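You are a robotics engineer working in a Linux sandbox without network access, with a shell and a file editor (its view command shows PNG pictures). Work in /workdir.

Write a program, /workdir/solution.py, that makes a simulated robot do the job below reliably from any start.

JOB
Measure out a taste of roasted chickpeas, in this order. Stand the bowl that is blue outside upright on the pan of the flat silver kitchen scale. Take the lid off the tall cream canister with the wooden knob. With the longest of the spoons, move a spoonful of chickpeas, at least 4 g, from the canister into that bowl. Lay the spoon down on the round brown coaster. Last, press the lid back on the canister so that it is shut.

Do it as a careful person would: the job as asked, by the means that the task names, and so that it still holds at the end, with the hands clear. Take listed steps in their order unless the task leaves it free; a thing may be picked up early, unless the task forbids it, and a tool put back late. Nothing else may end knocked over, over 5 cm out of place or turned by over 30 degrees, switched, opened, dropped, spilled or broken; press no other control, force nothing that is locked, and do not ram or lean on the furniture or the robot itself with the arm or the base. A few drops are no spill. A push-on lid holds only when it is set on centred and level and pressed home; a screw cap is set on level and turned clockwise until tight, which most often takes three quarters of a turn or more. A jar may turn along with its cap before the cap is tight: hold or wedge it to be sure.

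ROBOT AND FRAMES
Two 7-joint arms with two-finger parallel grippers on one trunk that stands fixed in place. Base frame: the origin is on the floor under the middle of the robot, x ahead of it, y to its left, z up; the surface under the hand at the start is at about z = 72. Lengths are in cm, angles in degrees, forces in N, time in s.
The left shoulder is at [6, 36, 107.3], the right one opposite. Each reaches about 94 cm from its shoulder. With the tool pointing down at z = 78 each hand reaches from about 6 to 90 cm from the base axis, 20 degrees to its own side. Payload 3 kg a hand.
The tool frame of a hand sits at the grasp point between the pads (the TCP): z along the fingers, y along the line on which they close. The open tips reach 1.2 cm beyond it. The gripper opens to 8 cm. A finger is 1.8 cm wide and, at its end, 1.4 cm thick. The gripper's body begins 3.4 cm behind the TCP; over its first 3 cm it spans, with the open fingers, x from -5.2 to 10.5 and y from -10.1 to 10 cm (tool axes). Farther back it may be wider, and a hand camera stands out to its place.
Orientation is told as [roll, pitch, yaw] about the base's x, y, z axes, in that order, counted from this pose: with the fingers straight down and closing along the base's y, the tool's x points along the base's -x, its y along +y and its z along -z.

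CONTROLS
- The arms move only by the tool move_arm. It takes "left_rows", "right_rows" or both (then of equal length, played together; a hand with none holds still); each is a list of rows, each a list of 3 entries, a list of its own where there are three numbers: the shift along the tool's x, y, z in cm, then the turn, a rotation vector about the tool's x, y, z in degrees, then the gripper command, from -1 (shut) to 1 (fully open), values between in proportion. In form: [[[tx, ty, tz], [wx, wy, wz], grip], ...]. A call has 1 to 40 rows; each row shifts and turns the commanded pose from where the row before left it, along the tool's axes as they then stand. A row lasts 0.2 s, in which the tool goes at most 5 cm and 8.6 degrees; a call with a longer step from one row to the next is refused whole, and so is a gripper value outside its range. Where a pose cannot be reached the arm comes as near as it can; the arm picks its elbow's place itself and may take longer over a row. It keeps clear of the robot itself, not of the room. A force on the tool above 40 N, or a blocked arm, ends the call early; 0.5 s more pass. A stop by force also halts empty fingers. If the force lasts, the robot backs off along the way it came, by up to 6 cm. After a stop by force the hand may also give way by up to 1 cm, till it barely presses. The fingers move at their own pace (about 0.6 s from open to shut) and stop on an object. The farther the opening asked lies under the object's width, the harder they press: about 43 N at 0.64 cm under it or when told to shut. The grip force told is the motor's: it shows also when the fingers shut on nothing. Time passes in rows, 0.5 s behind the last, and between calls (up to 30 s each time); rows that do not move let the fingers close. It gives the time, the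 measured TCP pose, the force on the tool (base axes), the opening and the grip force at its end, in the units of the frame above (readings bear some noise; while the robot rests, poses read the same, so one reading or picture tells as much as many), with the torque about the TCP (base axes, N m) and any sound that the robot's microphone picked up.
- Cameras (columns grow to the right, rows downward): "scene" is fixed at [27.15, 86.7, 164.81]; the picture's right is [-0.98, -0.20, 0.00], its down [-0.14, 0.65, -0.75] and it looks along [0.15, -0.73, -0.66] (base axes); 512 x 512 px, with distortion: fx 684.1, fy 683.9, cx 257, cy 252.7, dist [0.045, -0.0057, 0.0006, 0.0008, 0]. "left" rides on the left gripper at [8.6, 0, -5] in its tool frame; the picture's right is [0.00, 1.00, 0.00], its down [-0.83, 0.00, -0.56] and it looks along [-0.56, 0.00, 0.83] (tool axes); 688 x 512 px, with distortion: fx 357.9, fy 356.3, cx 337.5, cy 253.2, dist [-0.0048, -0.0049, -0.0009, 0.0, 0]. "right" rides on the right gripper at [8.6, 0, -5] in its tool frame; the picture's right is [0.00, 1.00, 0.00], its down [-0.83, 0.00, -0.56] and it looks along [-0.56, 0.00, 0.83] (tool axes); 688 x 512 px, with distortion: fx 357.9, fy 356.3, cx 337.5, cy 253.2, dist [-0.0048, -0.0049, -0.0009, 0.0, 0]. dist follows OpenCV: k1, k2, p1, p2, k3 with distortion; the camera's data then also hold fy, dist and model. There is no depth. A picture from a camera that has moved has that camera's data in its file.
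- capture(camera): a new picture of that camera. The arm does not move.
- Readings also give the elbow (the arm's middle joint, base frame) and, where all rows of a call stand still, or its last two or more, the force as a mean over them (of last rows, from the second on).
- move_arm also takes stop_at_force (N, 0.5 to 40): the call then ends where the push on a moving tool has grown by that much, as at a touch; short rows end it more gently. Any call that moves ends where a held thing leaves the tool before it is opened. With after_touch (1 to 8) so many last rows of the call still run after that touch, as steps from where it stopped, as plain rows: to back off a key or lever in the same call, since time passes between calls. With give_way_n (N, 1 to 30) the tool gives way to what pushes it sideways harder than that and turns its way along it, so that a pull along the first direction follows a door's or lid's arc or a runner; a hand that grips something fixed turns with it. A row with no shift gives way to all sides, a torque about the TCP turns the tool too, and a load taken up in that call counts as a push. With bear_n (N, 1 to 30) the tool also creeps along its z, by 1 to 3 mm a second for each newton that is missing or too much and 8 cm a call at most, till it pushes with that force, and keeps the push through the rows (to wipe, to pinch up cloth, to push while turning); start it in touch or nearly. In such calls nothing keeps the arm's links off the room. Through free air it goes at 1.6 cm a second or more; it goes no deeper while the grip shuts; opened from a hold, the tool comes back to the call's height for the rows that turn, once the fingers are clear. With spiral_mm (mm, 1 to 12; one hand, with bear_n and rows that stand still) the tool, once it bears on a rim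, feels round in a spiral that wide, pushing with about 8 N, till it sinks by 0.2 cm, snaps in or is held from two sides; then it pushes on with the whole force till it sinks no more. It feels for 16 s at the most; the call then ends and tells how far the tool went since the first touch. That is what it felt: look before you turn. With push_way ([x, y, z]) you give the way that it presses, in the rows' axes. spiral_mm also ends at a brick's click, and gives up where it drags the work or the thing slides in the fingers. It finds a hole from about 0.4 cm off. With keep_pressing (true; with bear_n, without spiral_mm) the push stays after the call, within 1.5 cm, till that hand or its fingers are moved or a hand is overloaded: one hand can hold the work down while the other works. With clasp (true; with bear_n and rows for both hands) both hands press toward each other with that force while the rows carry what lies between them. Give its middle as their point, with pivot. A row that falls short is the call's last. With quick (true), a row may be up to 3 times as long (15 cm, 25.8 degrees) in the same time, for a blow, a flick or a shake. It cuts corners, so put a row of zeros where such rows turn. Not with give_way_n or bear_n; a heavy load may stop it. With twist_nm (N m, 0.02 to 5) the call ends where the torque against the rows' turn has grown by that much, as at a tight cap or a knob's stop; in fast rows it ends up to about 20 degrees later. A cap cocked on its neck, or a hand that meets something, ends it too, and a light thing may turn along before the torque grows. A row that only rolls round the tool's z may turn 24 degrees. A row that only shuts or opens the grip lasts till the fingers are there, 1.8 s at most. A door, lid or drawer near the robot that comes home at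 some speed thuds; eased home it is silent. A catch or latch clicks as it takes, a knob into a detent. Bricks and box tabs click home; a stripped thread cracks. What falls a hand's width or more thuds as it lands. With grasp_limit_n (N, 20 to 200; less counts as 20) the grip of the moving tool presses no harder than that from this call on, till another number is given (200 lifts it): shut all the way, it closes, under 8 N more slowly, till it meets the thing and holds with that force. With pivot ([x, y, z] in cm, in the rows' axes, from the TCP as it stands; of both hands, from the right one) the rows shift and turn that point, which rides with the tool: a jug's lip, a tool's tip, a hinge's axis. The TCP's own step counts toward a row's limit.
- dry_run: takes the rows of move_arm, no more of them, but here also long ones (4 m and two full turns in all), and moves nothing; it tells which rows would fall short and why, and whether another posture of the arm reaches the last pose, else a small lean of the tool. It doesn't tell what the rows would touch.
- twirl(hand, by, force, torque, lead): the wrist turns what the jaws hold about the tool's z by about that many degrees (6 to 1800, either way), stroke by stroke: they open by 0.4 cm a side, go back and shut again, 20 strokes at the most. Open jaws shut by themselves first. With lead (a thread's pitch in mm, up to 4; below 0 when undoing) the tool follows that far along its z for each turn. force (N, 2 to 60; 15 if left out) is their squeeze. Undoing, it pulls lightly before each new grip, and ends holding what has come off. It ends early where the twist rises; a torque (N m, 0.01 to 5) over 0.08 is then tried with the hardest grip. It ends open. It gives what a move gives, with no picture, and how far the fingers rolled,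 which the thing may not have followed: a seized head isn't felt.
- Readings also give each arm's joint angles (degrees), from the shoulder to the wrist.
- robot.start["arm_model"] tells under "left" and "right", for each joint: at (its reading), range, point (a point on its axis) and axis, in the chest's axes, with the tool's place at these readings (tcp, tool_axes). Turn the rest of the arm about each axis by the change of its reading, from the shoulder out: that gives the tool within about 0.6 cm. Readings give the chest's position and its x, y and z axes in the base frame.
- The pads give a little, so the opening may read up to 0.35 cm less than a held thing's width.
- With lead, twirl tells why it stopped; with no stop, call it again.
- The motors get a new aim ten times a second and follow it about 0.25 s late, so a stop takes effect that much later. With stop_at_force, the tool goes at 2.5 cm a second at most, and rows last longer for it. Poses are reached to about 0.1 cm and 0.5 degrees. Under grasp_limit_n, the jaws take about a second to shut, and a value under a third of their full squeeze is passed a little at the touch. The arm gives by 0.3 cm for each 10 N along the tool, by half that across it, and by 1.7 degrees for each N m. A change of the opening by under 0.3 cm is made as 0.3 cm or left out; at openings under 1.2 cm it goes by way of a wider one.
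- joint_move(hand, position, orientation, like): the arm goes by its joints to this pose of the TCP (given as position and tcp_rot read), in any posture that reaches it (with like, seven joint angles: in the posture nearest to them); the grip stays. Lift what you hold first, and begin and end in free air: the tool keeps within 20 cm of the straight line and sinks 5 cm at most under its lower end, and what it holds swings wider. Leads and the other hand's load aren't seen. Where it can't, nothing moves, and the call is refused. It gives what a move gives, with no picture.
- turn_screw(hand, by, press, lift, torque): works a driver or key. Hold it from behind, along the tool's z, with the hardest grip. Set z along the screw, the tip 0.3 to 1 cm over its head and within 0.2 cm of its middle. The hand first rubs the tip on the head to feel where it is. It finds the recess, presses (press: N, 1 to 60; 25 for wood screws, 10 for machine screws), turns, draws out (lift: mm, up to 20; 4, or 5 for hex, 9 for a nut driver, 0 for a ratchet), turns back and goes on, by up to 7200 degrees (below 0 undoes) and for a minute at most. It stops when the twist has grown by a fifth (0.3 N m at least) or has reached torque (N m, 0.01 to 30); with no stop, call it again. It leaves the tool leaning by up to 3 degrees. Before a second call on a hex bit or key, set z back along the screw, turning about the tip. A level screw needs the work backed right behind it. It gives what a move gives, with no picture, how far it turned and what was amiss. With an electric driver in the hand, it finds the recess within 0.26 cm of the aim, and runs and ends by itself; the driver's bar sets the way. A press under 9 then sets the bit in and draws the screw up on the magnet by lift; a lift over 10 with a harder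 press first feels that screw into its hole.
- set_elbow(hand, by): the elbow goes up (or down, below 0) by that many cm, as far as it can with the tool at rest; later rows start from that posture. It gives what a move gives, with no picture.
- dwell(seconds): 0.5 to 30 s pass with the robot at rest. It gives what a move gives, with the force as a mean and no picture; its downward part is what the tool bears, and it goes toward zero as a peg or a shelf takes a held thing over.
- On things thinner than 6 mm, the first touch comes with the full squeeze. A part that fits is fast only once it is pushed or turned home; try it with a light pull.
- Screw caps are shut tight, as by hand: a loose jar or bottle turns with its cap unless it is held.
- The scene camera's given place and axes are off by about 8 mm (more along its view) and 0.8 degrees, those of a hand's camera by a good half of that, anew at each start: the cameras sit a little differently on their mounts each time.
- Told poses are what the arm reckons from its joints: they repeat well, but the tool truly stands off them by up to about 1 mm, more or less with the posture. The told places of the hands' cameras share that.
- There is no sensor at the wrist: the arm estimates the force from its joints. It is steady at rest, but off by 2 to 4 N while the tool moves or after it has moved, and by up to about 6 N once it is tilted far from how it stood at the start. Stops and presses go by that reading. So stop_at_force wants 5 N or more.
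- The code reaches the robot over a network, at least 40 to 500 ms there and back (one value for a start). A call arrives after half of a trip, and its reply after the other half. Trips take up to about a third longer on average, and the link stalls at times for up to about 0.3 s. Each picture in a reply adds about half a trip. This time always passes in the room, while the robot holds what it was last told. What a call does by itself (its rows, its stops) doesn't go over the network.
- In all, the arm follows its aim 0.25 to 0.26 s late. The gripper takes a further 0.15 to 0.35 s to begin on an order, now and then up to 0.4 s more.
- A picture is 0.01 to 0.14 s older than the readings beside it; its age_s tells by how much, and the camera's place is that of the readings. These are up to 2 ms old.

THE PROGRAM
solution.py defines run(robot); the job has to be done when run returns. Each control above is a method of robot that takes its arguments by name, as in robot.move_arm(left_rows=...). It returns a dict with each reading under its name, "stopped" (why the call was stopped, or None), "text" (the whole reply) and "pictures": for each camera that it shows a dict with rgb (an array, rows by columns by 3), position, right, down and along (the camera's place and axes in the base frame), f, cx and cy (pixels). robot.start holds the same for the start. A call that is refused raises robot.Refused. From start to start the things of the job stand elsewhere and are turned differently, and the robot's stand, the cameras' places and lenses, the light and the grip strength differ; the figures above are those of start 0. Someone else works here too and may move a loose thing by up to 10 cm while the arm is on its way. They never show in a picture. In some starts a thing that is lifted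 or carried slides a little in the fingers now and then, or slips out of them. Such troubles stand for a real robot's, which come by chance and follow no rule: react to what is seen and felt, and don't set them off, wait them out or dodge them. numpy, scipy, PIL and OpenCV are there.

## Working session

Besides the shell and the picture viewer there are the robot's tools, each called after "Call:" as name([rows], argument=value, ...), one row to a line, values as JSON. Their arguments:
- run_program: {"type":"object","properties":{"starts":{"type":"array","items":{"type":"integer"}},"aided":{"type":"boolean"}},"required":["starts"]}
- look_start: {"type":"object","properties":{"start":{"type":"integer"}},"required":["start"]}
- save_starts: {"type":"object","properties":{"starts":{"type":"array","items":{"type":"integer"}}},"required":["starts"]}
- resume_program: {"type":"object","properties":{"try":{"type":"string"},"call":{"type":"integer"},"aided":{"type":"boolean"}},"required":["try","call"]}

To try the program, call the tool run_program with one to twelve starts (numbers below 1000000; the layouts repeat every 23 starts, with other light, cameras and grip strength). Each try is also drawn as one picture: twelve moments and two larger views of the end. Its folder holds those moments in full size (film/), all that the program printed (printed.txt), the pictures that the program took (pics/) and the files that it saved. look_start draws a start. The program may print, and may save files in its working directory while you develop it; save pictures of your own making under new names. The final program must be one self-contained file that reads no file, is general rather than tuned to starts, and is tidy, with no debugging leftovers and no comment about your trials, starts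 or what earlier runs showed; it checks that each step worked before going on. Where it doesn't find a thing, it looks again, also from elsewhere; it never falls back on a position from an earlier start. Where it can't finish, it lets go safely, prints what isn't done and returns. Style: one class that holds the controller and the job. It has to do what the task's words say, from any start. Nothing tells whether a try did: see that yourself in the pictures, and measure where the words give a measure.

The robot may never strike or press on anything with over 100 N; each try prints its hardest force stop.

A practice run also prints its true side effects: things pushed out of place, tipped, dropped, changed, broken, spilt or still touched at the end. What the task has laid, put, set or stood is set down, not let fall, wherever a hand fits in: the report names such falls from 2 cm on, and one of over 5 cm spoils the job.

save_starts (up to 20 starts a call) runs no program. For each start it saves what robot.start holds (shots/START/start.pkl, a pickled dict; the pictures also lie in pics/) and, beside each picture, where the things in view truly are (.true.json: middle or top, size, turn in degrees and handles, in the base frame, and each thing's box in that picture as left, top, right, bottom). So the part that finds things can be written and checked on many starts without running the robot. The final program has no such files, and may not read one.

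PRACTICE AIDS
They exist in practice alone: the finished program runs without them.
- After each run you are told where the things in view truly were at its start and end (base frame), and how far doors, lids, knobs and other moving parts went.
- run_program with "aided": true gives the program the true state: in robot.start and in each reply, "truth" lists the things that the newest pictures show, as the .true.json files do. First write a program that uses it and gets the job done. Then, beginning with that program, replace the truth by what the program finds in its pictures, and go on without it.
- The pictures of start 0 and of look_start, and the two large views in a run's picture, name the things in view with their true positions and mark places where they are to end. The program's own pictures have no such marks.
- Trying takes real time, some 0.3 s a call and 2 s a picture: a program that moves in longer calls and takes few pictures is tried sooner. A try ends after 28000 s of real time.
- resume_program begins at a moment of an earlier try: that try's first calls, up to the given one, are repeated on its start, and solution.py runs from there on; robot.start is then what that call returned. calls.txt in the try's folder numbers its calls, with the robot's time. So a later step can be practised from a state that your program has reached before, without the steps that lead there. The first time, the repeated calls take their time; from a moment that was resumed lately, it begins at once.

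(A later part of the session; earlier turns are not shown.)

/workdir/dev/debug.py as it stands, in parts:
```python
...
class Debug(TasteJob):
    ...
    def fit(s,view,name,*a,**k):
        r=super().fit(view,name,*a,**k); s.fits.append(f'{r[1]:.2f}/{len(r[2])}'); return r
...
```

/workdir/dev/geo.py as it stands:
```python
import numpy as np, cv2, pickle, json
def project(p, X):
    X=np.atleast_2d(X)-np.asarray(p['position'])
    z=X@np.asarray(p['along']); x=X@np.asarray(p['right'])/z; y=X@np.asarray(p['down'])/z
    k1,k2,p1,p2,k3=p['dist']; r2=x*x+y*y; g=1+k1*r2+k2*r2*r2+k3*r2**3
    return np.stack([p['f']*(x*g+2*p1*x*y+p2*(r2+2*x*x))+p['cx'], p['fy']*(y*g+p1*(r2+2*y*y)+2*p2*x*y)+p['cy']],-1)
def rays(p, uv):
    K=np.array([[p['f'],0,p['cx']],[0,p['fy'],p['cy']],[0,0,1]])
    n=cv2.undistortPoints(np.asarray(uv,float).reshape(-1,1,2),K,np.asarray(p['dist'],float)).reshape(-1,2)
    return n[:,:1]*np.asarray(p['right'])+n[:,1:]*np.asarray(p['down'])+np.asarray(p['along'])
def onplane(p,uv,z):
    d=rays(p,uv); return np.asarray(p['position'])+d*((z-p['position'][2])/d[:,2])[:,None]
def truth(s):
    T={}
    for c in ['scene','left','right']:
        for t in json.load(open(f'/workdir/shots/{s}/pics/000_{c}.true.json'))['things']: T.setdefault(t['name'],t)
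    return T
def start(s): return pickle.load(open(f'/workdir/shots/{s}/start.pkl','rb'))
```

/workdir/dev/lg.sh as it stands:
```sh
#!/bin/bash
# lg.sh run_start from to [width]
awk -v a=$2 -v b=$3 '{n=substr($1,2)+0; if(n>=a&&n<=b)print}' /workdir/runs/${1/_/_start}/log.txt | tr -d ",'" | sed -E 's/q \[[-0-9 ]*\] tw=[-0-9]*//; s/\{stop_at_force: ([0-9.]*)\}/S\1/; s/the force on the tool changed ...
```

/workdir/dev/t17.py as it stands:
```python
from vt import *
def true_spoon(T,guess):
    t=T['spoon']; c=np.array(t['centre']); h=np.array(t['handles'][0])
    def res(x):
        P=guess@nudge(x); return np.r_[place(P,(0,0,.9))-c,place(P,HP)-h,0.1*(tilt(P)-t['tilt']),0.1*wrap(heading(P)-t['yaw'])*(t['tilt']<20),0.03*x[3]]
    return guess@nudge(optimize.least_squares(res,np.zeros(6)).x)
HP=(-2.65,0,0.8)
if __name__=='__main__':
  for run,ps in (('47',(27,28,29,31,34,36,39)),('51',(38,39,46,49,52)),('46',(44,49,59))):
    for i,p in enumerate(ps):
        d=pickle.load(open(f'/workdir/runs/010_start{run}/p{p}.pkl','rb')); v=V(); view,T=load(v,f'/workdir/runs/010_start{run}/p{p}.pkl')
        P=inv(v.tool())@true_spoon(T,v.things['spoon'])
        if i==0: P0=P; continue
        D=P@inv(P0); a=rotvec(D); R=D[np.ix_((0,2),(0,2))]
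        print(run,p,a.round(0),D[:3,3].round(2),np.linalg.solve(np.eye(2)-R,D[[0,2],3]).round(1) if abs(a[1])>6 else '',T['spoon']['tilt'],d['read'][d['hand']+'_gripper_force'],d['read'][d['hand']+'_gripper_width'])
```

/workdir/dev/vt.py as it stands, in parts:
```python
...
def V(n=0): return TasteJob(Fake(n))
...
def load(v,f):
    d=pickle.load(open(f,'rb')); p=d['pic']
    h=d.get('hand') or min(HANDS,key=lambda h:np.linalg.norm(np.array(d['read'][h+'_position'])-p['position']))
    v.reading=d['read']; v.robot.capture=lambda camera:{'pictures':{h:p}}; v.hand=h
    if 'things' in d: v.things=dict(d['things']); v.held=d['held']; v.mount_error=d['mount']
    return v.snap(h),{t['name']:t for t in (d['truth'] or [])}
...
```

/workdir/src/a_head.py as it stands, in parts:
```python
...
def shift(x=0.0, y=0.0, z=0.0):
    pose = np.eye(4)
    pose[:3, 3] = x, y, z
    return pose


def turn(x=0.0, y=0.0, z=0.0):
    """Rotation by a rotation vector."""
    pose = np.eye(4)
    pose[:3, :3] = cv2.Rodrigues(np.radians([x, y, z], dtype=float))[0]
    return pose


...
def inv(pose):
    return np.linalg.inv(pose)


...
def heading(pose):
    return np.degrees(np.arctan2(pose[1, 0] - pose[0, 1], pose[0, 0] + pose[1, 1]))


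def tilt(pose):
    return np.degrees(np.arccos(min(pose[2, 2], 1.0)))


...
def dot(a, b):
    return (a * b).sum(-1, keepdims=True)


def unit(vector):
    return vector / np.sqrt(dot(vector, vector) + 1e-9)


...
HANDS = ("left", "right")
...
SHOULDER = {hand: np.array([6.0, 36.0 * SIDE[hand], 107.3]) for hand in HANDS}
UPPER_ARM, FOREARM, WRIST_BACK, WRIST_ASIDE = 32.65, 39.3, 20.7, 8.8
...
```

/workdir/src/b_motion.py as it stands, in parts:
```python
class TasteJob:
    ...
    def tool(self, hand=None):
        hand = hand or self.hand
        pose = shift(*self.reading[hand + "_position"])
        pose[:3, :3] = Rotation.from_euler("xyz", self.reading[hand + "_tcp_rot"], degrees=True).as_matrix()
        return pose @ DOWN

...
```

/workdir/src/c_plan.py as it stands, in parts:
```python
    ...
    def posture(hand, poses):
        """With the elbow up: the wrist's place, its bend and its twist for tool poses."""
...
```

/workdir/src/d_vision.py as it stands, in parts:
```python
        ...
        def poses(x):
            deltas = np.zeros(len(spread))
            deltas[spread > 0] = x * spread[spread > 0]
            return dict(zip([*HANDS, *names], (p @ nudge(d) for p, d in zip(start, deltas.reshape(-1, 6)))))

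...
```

```bash
cd /workdir && dev/lg.sh 011_60 70 150 175
```

```text
[70 106s] mv l 10 S5 [34.39 -3.59 73.22] d=0.42/0.3 F [0.2 -1.1 -0.9] w 2.57 row 10 (left hand): FORCE
[71 107s] mv l 1 [34.37 -3.56 73.36] d=0.04/0.1 F [0.9 -1.8 0.3] w 2.57 
[72 109s] mv l 3 [34.38 -3.56 73.37] d=0.01/0.0 F [1.2 -1.7 0.4] w 0.59 
[73 109s] grasp p24 spoon True [0.92/131 0.92/130] err=[-0.1 0.07 0.0] tilt=0/7 yaw=-1 in_hand [-0.51 -0.15 1.37] bias [ 0.01 -0.05 0.05] [ 0. -0.9 0.8]
[74 110s] mv l 4 [34.3 -3.53 76.32] d=0.10/0.1 F [1.3 -0.9 0.2] w 0.59 
[75 110s] hold p25 spoon [0.94/133 0.94/133] [0. 0. 0.] [0. 0. 0.] err=[-0.14 -0.02 -0.05] tilt=0/7 yaw=-1
[76 114s] mv l 13 [34.86 14.1 75.17] d=0.04/0.3 F [1.4 0.4 0.0] w 0.59 
[77 114s] hold p26 spoon [0.97/137 0.90/128] [0. 0. 0.] [0. 0. 0.] err=[-0.12 -0.15 -0.0] tilt=0/7 yaw=-1
[78 117s] mv l 7 S6 [34.84 14.0 73.44] d=0.10/0.4 F [0.2 0.5 -0.4] w 0.59 
[79 118s] mv l 3 [34.84 14.01 73.45] d=0.01/0.0 F [0.4 0.4 0.0] w 2.57 
[80 121s] mv l 10 [34.79 14.01 86.46] d=0.05/0.0 F [-0.1 0.3 -0.7] w 2.57 
[81 121s] look p27 spoon True [0.95/180] moved=0.15 err=[-0.08 0.07 0.0] tilt=0/4 yaw=0
[82 123s] mv l 4 [39.88 14.08 86.51] d=0.03/0.2 F [-0.3 -1.2 -0.3] w 2.57 
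[83 123s] look p28 spoon True [0.97/195] moved=0.08 err=[-0.04 0.01 0.0] tilt=0/4 yaw=1
[84 124s] mv l 2 [39.95 14.03 83.53] d=0.04/0.4 F [1.0 0.3 -0.9] w 2.57 
[85 128s] mv l 14 S7.0 [39.94 14.03 76.55] d=0.03/0.3 F [0.1 -0.8 -0.6] w 2.57 
[86 128s] look p29 spoon True [0.99/274] moved=0.07 err=[-0.1 0.04 0.0] tilt=0/4 yaw=1
[87 131s] mv l 10 S5 [39.81 14.06 73.41] d=0.38/0.1 F [0.7 -0.9 0.2] w 2.57 row 10 (left hand): FORCE
[88 132s] mv l 1 [39.8 14.06 73.56] d=0.01/0.1 F [1.1 -1.0 -0.3] w 2.57 
[89 133s] mv l 3 [39.8 14.06 73.56] d=0.00/0.0 F [1.0 -1.1 -0.2] w 0.97 
[90 133s] grasp p30 spoon True [0.99/181 0.99/184] err=[-0.1 0.04 0.0] tilt=0/4 yaw=-0 in_hand [3.62 0.09 2.98] bias [0.04 0.04 0.2 ] [-0. -1.8 0. ]
[91 135s] mv l 4 [39.79 14.05 76.58] d=0.02/0.1 F [1.4 -1.5 -0.9] w 0.97 
[92 135s] hold p31 spoon [0.99/184 1.00/184] [0. 0. 0.] [0. 0. 0.] err=[-0.13 0.11 0.02] tilt=0/4 yaw=-0
[93 137s] mv l 37 [40.22 12.97 89.63] d=29.10/162.1 F [1.0 -1.2 0.9] w 0.0 thud row 6 (left hand): the held thing left the tool; the commanded pose is
[93 137s] ERROR the spoon slipped out of the fingers [serve:1074 scoop:1035 hover:943 carry:933 travel:345 go:308 move:305 play:282 send:1187 send:272]
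[93 137s] RECOVER 
[94 139s] mv l 3 [40.23 12.96 89.6] d=0.03/0.0 F [0.2 -1.0 -0.5] w 2.61 
[95 141s] mv l 6 [40.16 12.99 97.61] d=0.08/0.1 F [1.1 -0.8 -1.6] w 2.61 
[96 141s] look p32 spoon True [0.48/70 0.79/110 0.34/48 0.88/129 0.36/53] moved=0.78 err=[0.02 0.04 1.66] tilt=9/0 yaw=-0
[97 144s] mv l 4 [40.51 14.1 88.14] d=0.07/0.2 F [1.9 -1.0 -0.4] w 2.61 
[98 144s] look p33 spoon True [0.87/180] moved=0.19 err=[-0.12 0.13 1.66] tilt=9/0 yaw=0
[99 145s] mv l 2 [40.37 14.22 85.23] d=0.03/0.3 F [0.8 -0.8 -0.8] w 2.61 
[100 148s] mv l 15 S7.0 [40.42 14.16 78.23] d=0.10/0.2 F [-0.1 -0.9 1.2] w 2.61 
[101 148s] look p34 spoon True [0.85/251] moved=0.03 err=[-0.09 0.15 1.66] tilt=9/0 yaw=0
[102 151s] mv l 10 S5 [40.31 14.27 74.68] d=0.09/0.4 F [0.7 -1.2 -0.1] w 2.61 
[103 152s] mv l 1 [40.32 14.29 74.88] d=0.05/0.0 F [0.4 -2.0 -0.1] w 2.61 
[104 154s] mv l 3 [40.31 14.29 74.87] d=0.01/0.3 F [1.1 -0.6 0.2] w 0.0 
[105 155s] mv l 3 [40.31 14.29 74.87] d=0.00/0.0 F [1.1 -0.5 0.1] w 2.61 
[106 157s] mv l 5 [40.3 14.29 87.91] d=0.04/0.1 F [0.3 -1.0 -0.1] w 2.61 
[107 157s] look p35 spoon True [0.87/180] moved=0.04 err=[-0.12 0.13 1.66] tilt=9/0 yaw=0
[107 157s] grasp p35 spoon False [0.87/180] err=[-0.12 0.13 1.66] tilt=9/0 yaw=0 in_hand [3.62 0.09 2.98] bias [0.04 0.04 0.2 ] [-0. -1.8 0. ]
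[108 158s] mv l 2 [40.42 14.19 88.16] d=0.08/0.3 F [0.7 0.2 -0.5] w 2.61 
[109 158s] look p36 spoon True [0.87/182] moved=0.05 err=[-0.08 0.14 1.66] tilt=9/0 yaw=0
[110 159s] mv l 2 [40.36 14.32 85.16] d=0.08/0.5 F [1.0 -0.2 0.8] w 2.61 
[111 163s] mv l 14 S7.0 [40.38 14.23 78.32] d=0.12/0.3 F [1.6 -1.6 0.4] w 2.61 
[112 163s] look p37 spoon True [0.83/243] moved=0.04 err=[-0.12 0.15 1.66] tilt=9/0 yaw=0
[113 166s] mv l 10 S5 [40.36 14.21 74.72] d=0.04/0.3 F [0.5 -0.4 1.5] w 2.61 
[114 167s] mv l 1 [40.35 14.22 74.82] d=0.05/0.0 F [1.1 -0.4 1.5] w 2.61 
[115 168s] mv l 3 [40.36 14.22 74.81] d=0.01/0.0 F [1.0 -0.6 1.5] w 0.0 
[116 170s] mv l 3 [40.36 14.22 74.81] d=0.00/0.0 F [1.1 -0.7 1.5] w 2.61 
[117 172s] mv l 5 [40.39 14.26 87.86] d=0.07/0.0 F [0.3 -0.9 -1.5] w 2.61 
[118 172s] look p38 spoon True [0.88/185] moved=0.04 err=[-0.08 0.14 1.66] tilt=9/0 yaw=0
[118 172s] grasp p38 spoon False [0.88/185] err=[-0.08 0.14 1.66] tilt=9/0 yaw=0 in_hand [3.62 0.09 2.98] bias [0.04 0.04 0.2 ] [-0. -1.8 0. ]
[119 173s] mv l 2 [40.38 14.31 88.17] d=0.06/0.3 F [0.2 -1.4 0.5] w 2.61 
[120 173s] look p39 spoon True [0.87/181] moved=0.03 err=[-0.07 0.13 1.66] tilt=9/0 yaw=0
[121 174s] mv l 2 [40.47 14.18 85.23] d=0.08/0.1 F [1.0 -0.9 0.7] w 2.61 
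[122 178s] mv l 15 S7.0 [40.45 14.21 78.13] d=0.09/0.5 F [1.6 -1.8 -0.3] w 2.61 
[123 178s] look p40 spoon True [0.83/246] moved=0.04 err=[-0.1 0.15 1.66] tilt=9/0 yaw=0
[124 181s] mv l 10 S5 [40.36 14.27 74.74] d=0.04/0.1 F [1.7 -2.1 2.1] w 2.61 
[125 182s] mv l 1 [40.32 14.27 74.89] d=0.04/0.1 F [0.8 -1.2 0.7] w 2.61 
[126 183s] mv l 3 [40.32 14.27 74.89] d=0.00/0.0 F [1.0 -1.2 1.0] w 0.0 
[127 185s] mv l 3 [40.32 14.27 74.89] d=0.00/0.0 F [1.0 -1.2 0.9] w 2.61 
[128 187s] mv l 5 [40.4 14.27 87.89] d=0.08/0.1 F [0.3 -0.7 -0.4] w 2.61 
[129 187s] look p41 spoon True [0.88/185] moved=0.03 err=[-0.11 0.15 1.66] tilt=10/0 yaw=0
[129 187s] grasp p41 spoon False [0.88/185] err=[-0.11 0.15 1.66] tilt=10/0 yaw=0 in_hand [3.62 0.09 2.98] bias [0.04 0.04 0.2 ] [-0. -1.8 0. ]
[130 188s] mv l 2 [40.36 14.27 88.23] d=0.04/0.1 F [0.2 -0.7 0.4] w 2.61 
[131 188s] look p42 spoon True [0.87/180] moved=0.05 err=[-0.06 0.14 1.66] tilt=9/0 yaw=0
[132 189s] mv l 2 [40.32 14.37 85.23] d=0.14/0.1 F [0.6 -0.7 -0.1] w 2.61 
[133 193s] mv l 15 S7.0 [40.49 14.19 78.13] d=0.14/0.1 F [0.2 -0.5 0.6] w 2.61 
[134 193s] look p43 spoon True [0.83/246] moved=0.02 err=[-0.06 0.14 1.66] tilt=9/0 yaw=0
[135 196s] mv l 10 S5 [40.45 14.25 74.64] d=0.07/0.1 F [1.0 0.0 0.1] w 2.61 
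[136 197s] mv l 1 [40.41 14.26 74.81] d=0.05/0.1 F [1.6 -0.9 0.0] w 2.61 
[137 198s] mv l 3 [40.41 14.26 74.81] d=0.00/0.0 F [1.7 -1.2 0.0] w 0.0 
[138 200s] mv l 3 [40.41 14.26 74.81] d=0.00/0.0 F [1.7 -1.1 0.0] w 2.61 
[139 202s] mv l 5 [40.45 14.24 87.91] d=0.11/0.1 F [1.0 -1.2 0.2] w 2.61 
[140 202s] look p44 spoon True [0.88/185] moved=0.01 err=[-0.07 0.13 1.66] tilt=9/0 yaw=0
[140 202s] grasp p44 spoon False [0.88/185] err=[-0.07 0.13 1.66] tilt=9/0 yaw=0 in_hand [3.62 0.09 2.98] bias [0.04 0.04 0.2 ] [-0. -1.8 0. ]
[140 202s] ERROR the spoon could not be grasped [serve:1072 take_spoon:1023 take:867]
[140 202s] RECOVER 
[141 203s] mv l 3 [40.45 14.24 87.85] d=0.06/0.1 F [0.9 -1.0 -0.3] w 2.61 
[142 205s] mv l 6 [40.38 14.26 95.76] d=0.12/0.1 F [-0.7 0.0 -0.4] w 2.61 
[143 207s] mv l 4 [40.4 14.27 88.23] d=0.03/0.1 F [0.3 -0.4 0.4] w 2.61 
[144 207s] look p45 spoon True [0.88/182] moved=0.05 err=[-0.1 0.11 1.66] tilt=9/0 yaw=0
[145 208s] mv l 2 [40.44 14.22 85.22] d=0.06/0.1 F [1.9 -0.8 -0.6] w 2.61 
[146 212s] mv l 15 S7.0 [40.41 14.19 78.18] d=0.05/0.1 F [1.7 -0.4 1.4] w 2.61 
[147 212s] look p46 spoon True [0.85/253] moved=0.07 err=[-0.09 0.17 1.66] tilt=9/0 yaw=0
[148 214s] mv l 10 S5 [40.44 14.29 74.71] d=0.04/0.1 F [0.7 -1.8 -0.3] w 2.61 
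[149 215s] mv l 1 [40.44 14.3 74.85] d=0.01/0.1 F [0.6 -1.5 -0.2] w 2.61 
[150 217s] mv l 3 [40.44 14.3 74.85] d=0.00/0.5 F [1.7 -0.6 0.7] w 0.0 
```

```bash
cd /workdir/dev && cat > t26.py <<'E'
from vt import *
import re
am=start(0)['arm_model']
print({h:[j['range'] for j in am[h]['joints']] if 'joints' in am[h] else am[h].keys() for h in HANDS})
def roll(hand,poses):
    along=poses[...,:3,2]; wrist=flange=poses[...,:3,3]-WRIST_BACK*along
    for _ in range(3):
        line=wrist-SHOULDER[hand]; reach,line=np.sqrt(dot(line,line)),unit(line)
        slope=np.arccos(np.clip((reach**2+FOREARM**2-UPPER_ARM**2)/(2*reach*FOREARM),-1,1))+np.radians(12)
        d=unit(line*line[...,2:]-(0,0,1)); f=np.cos(slope)*line+np.sin(slope)*d; n=np.cos(slope)*d-np.sin(slope)*line
        wrist=flange-WRIST_ASIDE*unit(f-dot(f,along)*along)
    return np.degrees(np.arctan2(dot(np.cross(f,n),along),dot(n,along)))[...,0]
R=[]
for f in sorted(glob.glob('/workdir/runs/01[01]*/p*.pkl')):
    d=pickle.load(open(f,'rb')); v=V(); v.reading=d['read']; h=d['hand']; P=v.tool(h); q=d['read'][h+'_joint angles']; w,b,t=v.posture(h,P)
    R.append((f[-22:-4],h[0],q[4],q[5],q[6],roll(h,P),b,t,d['held'] or ''))
A=np.array([r[2:8] for r in R],float)
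for r in R:
    if abs(r[2])>65 or abs(r[5])>65 or r[3]<15 or r[6]<15: print(*r[:2],*np.round(r[2:8]).astype(int),r[8])
print(len(R),np.corrcoef(A[:,0],A[:,3])[0,1],np.percentile(np.abs(A[:,1]-A[:,4]),[50,90,99]))
E
python3 t26.py
```

```text
{'left': dict_keys(['at', 'range', 'point', 'axis', 'slides', 'tcp', 'tool_axes']), 'right': dict_keys(['at', 'range', 'point', 'axis', 'slides', 'tcp', 'tool_axes'])}
ns/010_start46/p26 r -59 -3 -132 -2 15 177 
ns/010_start46/p27 r -130 5 -64 180 23 0 
ns/010_start46/p28 r -56 -3 -134 -1 15 178 
ns/010_start46/p35 r 74 51 -44 -1 22 -1 
ns/010_start46/p40 l -22 14 -24 35 17 -16 spoon
ns/010_start46/p56 l -83 87 -56 32 68 -66 spoon
ns/010_start46/p57 l -83 87 -56 32 68 -66 spoon
ns/010_start46/p58 l -79 72 -69 30 39 -91 spoon
ns/010_start46/p59 l -111 37 -103 128 9 -37 spoon
ns/010_start46/p60 l -111 37 -103 128 9 -37 spoon
ns/010_start46/p61 l -95 38 -112 -1 17 -181 
ns/010_start46/p62 l -95 38 -112 -1 17 -181 
ns/010_start46/p64 r 68 58 -72 0 33 35 
ns/010_start46/p65 r 70 56 -73 1 30 35 
ns/010_start46/p66 r 68 57 -72 1 32 35 lid
ns/010_start46/p69 r 68 57 -72 0 33 34 
ns/010_start46/p70 r 70 56 -72 -1 30 33 
ns/010_start46/p71 r 68 57 -71 -1 33 33 lid
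ns/010_start47/p25 l -96 21 -54 97 19 -51 
ns/010_start47/p26 l -116 28 -35 119 22 -27 
ns/010_start47/p27 l -121 31 -31 123 23 -22 
ns/010_start47/p28 l -116 28 -34 119 22 -27 spoon
ns/010_start47/p34 l -69 83 -50 58 76 -53 spoon
ns/010_start47/p35 l -69 83 -50 58 76 -53 spoon
ns/010_start47/p36 l -70 86 -48 56 79 -51 spoon
ns/010_start47/p37 l -70 86 -48 56 79 -51 spoon
ns/010_start47/p39 l -145 30 -37 148 23 -20 spoon
ns/010_start47/p40 l -145 30 -37 148 23 -20 spoon
ns/010_start47/p41 l -134 22 -44 140 17 -31 
ns/010_start47/p42 l -134 22 -44 140 17 -31 
ns/010_start48/p36 l -67 46 -92 37 35 -102 spoon
ns/010_start48/p37 l -67 46 -92 37 35 -102 spoon
ns/010_start49/p22 l 54 10 101 -52 11 104 
ns/010_start49/p23 l 94 3 59 -107 8 50 
ns/010_start49/p24 l 103 3 50 -121 9 36 
ns/010_start49/p25 l 92 3 62 -102 8 55 spoon
ns/010_start51/p24 l -18 2 -71 -3 2 -86 lid
ns/010_start51/p27 r -60 5 -112 -23 6 150 
ns/010_start51/p28 r -108 4 -65 -163 12 8 
ns/010_start51/p29 r -117 6 -57 -169 15 2 
ns/010_start51/p30 r -108 3 -65 -165 13 4 spoon
ns/010_start51/p31 r -33 8 -135 -28 8 140 
ns/010_start51/p32 r -60 5 -113 -20 7 153 
ns/010_start51/p33 r -110 4 -64 -166 14 4 
ns/010_start51/p34 r -119 8 -56 -170 14 3 
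ns/010_start51/p35 r -71 4 -102 -16 9 158 
ns/010_start51/p36 r -61 5 -112 -19 7 155 
ns/010_start51/p37 r -112 6 -62 -166 13 6 
ns/010_start51/p38 r -120 8 -55 -171 14 2 
ns/010_start51/p39 r -112 5 -63 -167 14 3 spoon
ns/010_start51/p54 r 18 33 -102 -68 53 58 
ns/010_start51/p55 r 18 33 -102 -68 53 58 
ns/011_start54/p26 l -85 18 -54 81 14 -55 
ns/011_start54/p27 l -93 18 -45 93 14 -43 
ns/011_start54/p28 l -86 18 -52 83 14 -53 spoon
ns/011_start55/p26 r -78 24 -53 -70 17 57 
ns/011_start55/p27 r -84 24 -47 -76 17 51 
ns/011_start55/p28 r -78 24 -53 -69 18 57 spoon
ns/011_start56/p37 l -66 80 -47 39 66 -56 spoon
ns/011_start56/p38 l -66 80 -47 39 66 -56 spoon
ns/011_start56/p40 l -86 39 -90 50 23 -102 spoon
ns/011_start56/p41 l -86 39 -90 50 23 -102 spoon
ns/011_start56/p42 l -77 45 -97 41 27 -111 
ns/011_start56/p43 l -77 45 -97 41 27 -111 
ns/011_start57/p22 l -73 8 -84 79 9 -77 
ns/011_start57/p23 l -122 16 -37 138 12 -19 
ns/011_start57/p24 l -128 19 -32 141 14 -15 
ns/011_start57/p25 l -122 15 -37 138 12 -19 spoon
ns/011_start57/p32 l -72 53 20 59 40 14 spoon
ns/011_start58/p23 l -86 17 -49 86 15 -48 
ns/011_start58/p24 l -93 16 -42 95 14 -39 
ns/011_start58/p25 l -86 16 -50 85 14 -49 spoon
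ns/011_start59/p26 r -72 23 -54 -65 18 59 
ns/011_start59/p27 r -79 22 -48 -73 18 52 
ns/011_start59/p28 r -74 22 -54 -67 18 58 spoon
ns/011_start59/p35 r -4 10 -127 -41 17 105 spoon
ns/011_start59/p36 r -4 10 -127 -41 17 105 spoon
ns/011_start59/p37 r -8 10 -123 -52 20 96 
ns/011_start59/p38 r -8 10 -123 -52 20 96 
ns/011_start60/p24 l -12 12 48 -1 12 39 
ns/011_start60/p26 l -6 1 43 -1 1 37 spoon
ns/011_start61/p23 r -82 22 -51 -76 16 54 
ns/011_start61/p24 r -87 23 -47 -80 16 50 
ns/011_start61/p25 r -80 23 -53 -72 16 57 spoon
ns/011_start61/p31 r -109 22 3 -111 24 -4 spoon
ns/011_start61/p32 r -109 22 3 -111 24 -4 spoon
ns/011_start61/p37 r -109 18 7 -111 24 -5 spoon
ns/011_start61/p38 r -109 18 7 -111 24 -5 spoon
816 -0.2551772512529672 [ 1.70644395  9.00650659 24.57773626]
```

```bash
cd /workdir/dev && grep -h -E "(look|grasp) p[0-9]+ spoon True" ../runs/011*/log.txt | grep -o -E "(look|grasp)|tilt=[0-9/]*" | paste - - | sort | uniq -c | sort -k2,2 -k1,1nr | awk '{printf "%s %s %s; ",$1,$2,$3}'; echo; dev=1; cd ..; grep -n -E "STEP|ERROR" runs/011_start57/log.txt; dev/lg.sh 011_57 86 135 175
```

```text
5 grasp tilt=0/0; 2 grasp tilt=0/1; 1 grasp tilt=0/4; 1 grasp tilt=0/7; 1 grasp tilt=10/2; 1 grasp tilt=17/5; 1 grasp tilt=18/17; 1 grasp tilt=8/1; 48 look tilt=9/0; 18 look tilt=0/0; 4 look tilt=10/2; 3 look tilt=0/4; 3 look tilt=8/0; 2 look tilt=16/17; 1 look tilt=10/0; 1 look tilt=12/4; 1 look tilt=13/14; 1 look tilt=13/2; 1 look tilt=15/14; 1 look tilt=16/14; 1 look tilt=17/14; 1 look tilt=18/17; 1 look tilt=34/14; 1 look tilt=6/4; 1 look tilt=8/2; 
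1:[0 0s] STEP survey
6:[9 8s] STEP stand_bowl
47:[48 64s] STEP open_canister
67:[66 93s] STEP serve
101:[98 162s] STEP rest_spoon
119:[115 188s] ERROR the left hand has no room ['rest_spoon:1086', 'hover:942', '<lambda>:1087', 'best_heading:937', 'roomiest:420']
139:[133 211s] ERROR the left hand has no room ['rest_spoon:1086', 'hover:942', '<lambda>:1087', 'best_heading:937', 'roomiest:420']
169:[161 254s] STEP stand_bowl
170:[161 254s] STEP shut_canister
192:[182 290s] STEP withdraw
[86 134s] hold p28 spoon [0.95/186 0.96/189] [ 0. -0. 0.] [-0. -0. 0.] err=[0.3 0.54 -0.17] tilt=8/23 yaw=2
[87 135s] mv l 1 [64.47 -0.94 87.73] d=0.09/0.5 F [0.7 0.8 1.2] w 0.98 
[88 143s] mv l 40 [36.54 -24.49 87.01] d=0.25/0.4 F [0.9 -0.2 0.8] w 0.98 
[89 144s] mv l 2 [36.72 -24.68 84.72] d=0.05/0.5 F [1.0 0.5 1.2] w 0.98 
[90 144s] hold p29 spoon [0.79/155 0.93/185] [0.18 0.09 0.09] [-0. -2.2 0. ] err=[0.79 0.29 -0.27] tilt=6/23 yaw=1
[91 144s] look p30 bowl True [0.75/94] moved=0.21 err=[0.34 -0.14 0.0] tilt=0/0
[92 146s] mv l 2 [36.75 -24.67 84.71] d=0.04/0.4 F [1.3 0.3 0.0] w 0.98 
[93 154s] mv l 31 S7.0 [43.21 -18.03 90.86] d=0.09/0.2 F [-0.3 -0.1 0.0] w 0.97 
[94 156s] mv l 4 [43.32 -18.08 90.96] d=0.08/0.1 F [-0.4 0.2 0.8] w 0.97 
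[95 157s] mv l 3 [43.33 -18.07 90.96] d=0.01/0.1 F [-0.6 0.2 0.9] w 0.97 
[96 158s] mv l 3 [43.32 -18.08 97.96] d=0.01/0.0 F [-0.5 -0.3 -0.1] w 0.97 
[97 162s] mv l 18 [27.89 -10.87 92.06] d=0.12/0.4 F [0.4 0.2 0.9] w 0.97 
[98 162s] look p31 scale True [1.00/64] moved=0.18 err=[0.19 -0.05 0.0] tilt=0/0
[98 162s] display p31 338.0
[98 162s] STEP rest_spoon
[99 166s] mv l 16 [39.43 6.3 75.33] d=0.08/0.3 F [0.1 -0.4 0.6] w 0.97 
[100 166s] hold p32 spoon [0.89/187 0.97/188] [ 0.03 -0.06 0.05] [-0. 2.8 0.3] err=[0.2 0.77 -0.2] tilt=3/21 yaw=2
[101 169s] mv l 7 S6 [39.43 6.1 74.06] d=0.48/0.1 F [-0.6 -0.3 2.1] w 0.97 row 7 (left hand): FORCE
[102 171s] mv l 3 [39.78 6.15 74.34] d=0.45/0.3 F [7.6 0.6 6.4] w 2.42 
[103 173s] mv l 10 [39.59 6.14 87.0] d=0.39/0.4 F [-0.5 0.1 0.5] w 2.57 
[104 173s] look p33 spoon True [0.49/94 0.79/162 0.60/112 0.79/164 0.82/163 0.58/106] moved=0.91 err=[0.11 0.08 -0.04] tilt=16/17 yaw=1
[105 176s] mv l 4 [40.68 6.22 86.56] d=0.04/0.1 F [-0.5 0.4 0.6] w 2.57 
[106 176s] look p34 spoon True [0.89/182] moved=0.00 err=[0.11 0.08 -0.04] tilt=16/17 yaw=1
[107 178s] mv l 2 [40.74 6.25 83.53] d=0.05/0.2 F [-0.5 0.9 1.1] w 2.57 
[108 181s] mv l 14 S7.0 [40.73 6.3 76.49] d=0.09/0.2 F [-0.3 0.4 0.9] w 2.57 
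[109 181s] look p35 spoon True [0.88/246] moved=0.00 err=[0.13 0.08 -0.04] tilt=18/17 yaw=1
[110 184s] mv l 10 S5 [40.74 6.23 73.48] d=0.45/0.4 F [-1.6 0.1 0.8] w 2.57 row 10 (left hand): FORCE
[111 185s] mv l 1 [40.68 6.28 73.57] d=0.10/0.1 F [-1.3 -0.6 0.8] w 2.57 
[112 186s] mv l 3 [40.68 6.27 73.56] d=0.01/0.1 F [-1.1 -0.8 0.6] w 0.94 
[113 186s] grasp p36 spoon True [0.99/187 0.88/168] err=[0.43 0.08 -0.04] tilt=18/17 yaw=-2 in_hand [3.98 0.01 3.13] bias [0.13 0.1 0.73] [-0.2 -6.7 1.1]
[114 188s] mv l 4 [40.7 6.27 76.6] d=0.04/0.1 F [-0.4 0.2 -0.4] w 0.94 
[115 188s] hold p37 spoon [0.87/167 0.98/191] [ 0.1 -0. 0.08] [-0. -2.2 0.1] err=[0.3 0.68 -0.21] tilt=10/17 yaw=-1
[115 188s] ERROR the left hand has no room [rest_spoon:1086 hover:942 <lambda>:1087 best_heading:937 roomiest:420]
[115 188s] RECOVER 
[116 190s] mv l 3 [40.66 6.22 78.57] d=0.07/0.0 F [-0.7 1.0 0.6] w 0.94 
[117 191s] mv l 3 [39.63 6.38 75.44] d=0.06/0.5 F [0.6 0.8 1.4] w 0.94 
[118 191s] hold p38 spoon [0.95/184 0.98/192] [ 0. -0. 0.] [0. 0. 0.] err=[0.28 0.6 -0.16] tilt=0/7 yaw=-0
[119 194s] mv l 7 S6 [39.68 6.36 73.78] d=0.21/0.3 F [0.7 0.5 2.2] w 0.94 row 7 (left hand): FORCE
[120 195s] mv l 3 [39.8 6.33 73.91] d=0.18/0.1 F [3.4 0.0 4.2] w 2.57 
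[121 198s] mv l 10 [39.65 6.45 86.73] d=0.26/0.2 F [0.4 0.7 -0.8] w 2.64 
[122 198s] look p39 spoon True [0.89/188] moved=0.26 err=[0.12 0.62 -0.0] tilt=8/0 yaw=0
[123 199s] mv l 3 [39.94 6.71 86.59] d=0.07/0.3 F [-0.7 -0.2 0.2] w 2.64 
[124 199s] look p40 spoon True [0.91/193] moved=0.01 err=[0.13 0.62 -0.0] tilt=8/0 yaw=1
[125 200s] mv l 2 [40.0 6.76 83.53] d=0.03/0.3 F [-0.6 0.7 1.0] w 2.64 
[126 204s] mv l 14 S7.0 [39.99 6.72 76.5] d=0.06/0.6 F [-0.4 -0.1 0.5] w 2.64 
[127 204s] look p41 spoon True [0.93/272] moved=0.36 err=[0.15 0.27 -0.0] tilt=8/0 yaw=1
[128 207s] mv l 10 S5 [40.08 6.43 73.46] d=0.44/0.2 F [-1.3 1.3 3.0] w 2.64 row 10 (left hand): FORCE
[129 208s] mv l 1 [40.0 6.48 73.6] d=0.09/0.0 F [-1.0 0.5 1.4] w 2.64 
[130 209s] mv l 3 [40.01 6.48 73.61] d=0.01/0.0 F [-0.7 0.4 1.6] w 0.97 
[131 209s] grasp p42 spoon True [0.99/189 0.98/183] err=[0.05 0.27 -0.0] tilt=8/1 yaw=-0 in_hand [3.79 0.03 3.07] bias [0.05 0.01 0.53] [-0.3 -4.9 0.5]
[132 211s] mv l 4 [40.01 6.46 76.65] d=0.04/0.1 F [-0.1 0.3 -1.2] w 0.97 
[133 211s] hold p43 spoon [0.98/183 0.99/188] [ 0. -0. 0.] [-0. 0. -0.] err=[0.16 0.49 0.03] tilt=8/1 yaw=1
[133 211s] ERROR the left hand has no room [rest_spoon:1086 hover:942 <lambda>:1087 best_heading:937 roomiest:420]
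[133 211s] RECOVER 
[134 213s] mv l 3 [39.98 6.44 78.63] d=0.04/0.0 F [-1.0 -0.4 -1.0] w 0.97 
[135 214s] mv l 3 [39.84 6.52 74.76] d=0.02/0.3 F [-0.5 0.3 1.5] w 0.97 
```

```bash
cd /workdir/dev && cat > t27.py <<'E'
from t17 import *
import re
R=[]
for run in sorted(glob.glob('/workdir/runs/01[01]*')):
    last=None
    for l in open(run+'/log.txt'):
        m=re.search(r'look p(\d+) spoon True',l)
        if not m: continue
        v=V(); view,T=load(v,f'{run}/p{m[1]}.pkl')
        if 'spoon' not in T or run.endswith('60') and int(m[1])>36: continue
        t=T['spoon']; h=np.array(t['handles'][0]); z=round(t['centre'][2]-0.9,1); z=72 if z<72.2 else z
        st=shift(t['centre'][0]+0.2,t['centre'][1]-0.2,z)@turn(z=t['yaw']+1)
        row=[]
        for roll in (0,8,15):
            F=np.array([2,2,0.4,roll,0,10]); p,s,e=v.fit(view,'spoon',st,F); u=shift(*p[:2,3],z)@turn(z=heading(p))
            row+=[s,(inv(u)@[*h,1])[1],tilt(p)]
        R.append([t['tilt']]+row)
        if t['tilt']>3: print(run[-2:],m[1],t['tilt'],np.round(row,2))
R=np.array(R); 
for k in (R[:,0]<=3,R[:,0]>10): print(k.sum(),'mean',np.abs(R[k]).mean(0).round(2),'max',np.abs(R[k]).max(0).round(2),'min',R[k].min(0)[1::3].round(2))
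E
python3 t27.py
```

```text
46 27 17 [ 0.53  0.53  0.    0.74 -0.47 26.81  0.81 -0.49 30.87]
46 28 17 [ 0.52  0.25  0.    0.86 -0.29 17.91  0.87 -0.33 18.56]
46 29 17 [ 7.600e-01  1.000e-02  0.000e+00  8.300e-01 -1.200e-01  1.300e+01
  8.500e-01 -1.500e-01  1.599e+01]
46 30 17 [ 0.67  0.03  0.    0.76 -0.13 13.25  0.75 -0.13 13.65]
46 33 17 [ 0.78  0.02  0.    0.86 -0.13 11.93  0.84 -0.16 14.  ]
46 34 17 [0.51 0.3  0.   0.5  0.3  2.54 0.52 0.31 4.63]
46 35 17 [ 0.44  0.44  0.    0.51  0.17 18.26  0.51  0.16 19.24]
46 36 17 [0.51 0.28 0.   0.51 0.28 0.24 0.51 0.28 0.16]
46 37 17 [ 0.73  0.11  0.    0.89 -0.14 15.58  0.9  -0.16 16.51]
46 38 17 [ 0.61  0.14  0.    0.88 -0.17 16.19  0.88 -0.17 16.46]
46 41 4 [0.91 0.29 0.   0.94 0.23 3.13 0.93 0.22 3.97]
46 42 4 [0.96 0.22 0.   0.96 0.2  0.95 0.96 0.2  1.26]
46 43 4 [0.96 0.21 0.   0.96 0.17 2.93 0.96 0.17 3.06]
47 41 4 [0.85 0.06 0.   0.86 0.1  1.63 0.86 0.11 2.32]
51 31 4 [0.89 0.12 0.   0.9  0.11 0.21 0.88 0.11 0.02]
51 32 4 [ 0.95  0.14  0.    0.94  0.15  0.36  0.91  0.32 11.91]
51 33 4 [0.98 0.12 0.   1.   0.1  1.22 1.   0.1  1.27]
51 54 4 [ 0.81 -0.11  0.    0.78 -0.15  1.29  0.78 -0.16  2.66]
52 38 4 [0.88 0.15 0.   0.89 0.1  3.14 0.86 0.08 4.43]
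54 23 14 [ 0.56  0.1   0.    0.82  0.47 18.33  0.82  0.47 18.5 ]
54 24 14 [ 0.66  0.21  0.    0.86  0.32 13.79  0.84  0.34 14.74]
54 25 14 [ 0.79  0.19  0.    0.92  0.38 14.32  0.95  0.39 15.37]
54 26 14 [ 0.84  0.23  0.    0.92  0.47 16.98  0.92  0.48 17.37]
56 42 4 [ 0.82  0.07  0.    0.74 -0.02  4.53  0.74 -0.03  5.78]
57 33 17 [ 0.63  0.06  0.    0.82 -0.1  15.56  0.82 -0.11 16.17]
57 34 17 [ 0.77  0.14  0.    0.89 -0.1  15.08  0.89 -0.11 15.86]
57 35 17 [ 0.83  0.14  0.    0.88 -0.1  17.46  0.88 -0.11 17.83]
57 52 14 [ 0.72  0.13  0.    0.86  0.28 14.31  0.84  0.33 16.66]
58 34 4 [ 0.76 -0.03  0.    0.78 -0.02  1.18  0.77 -0.02  1.21]
60 27 4 [ 0.95  0.05  0.    0.94 -0.01  3.39  0.94 -0.03  4.3 ]
60 28 4 [0.96 0.07 0.   0.98 0.05 0.89 0.98 0.04 1.72]
60 29 4 [0.97 0.07 0.   0.99 0.02 3.65 0.99 0.02 3.86]
52 mean [0.38 0.93 0.11 0.   0.93 0.14 2.61 0.93 0.14 2.88] max [ 2.    0.99  0.28  0.    1.    0.29 17.05  1.    0.29 18.43] min [0.73 0.75 0.74]
18 mean [16.17  0.66  0.18  0.    0.79  0.25 14.53  0.8   0.26 15.7 ] max [17.    0.84  0.53  0.    0.92  0.47 26.81  0.95  0.49 30.87] min [0.44 0.5  0.51]
```

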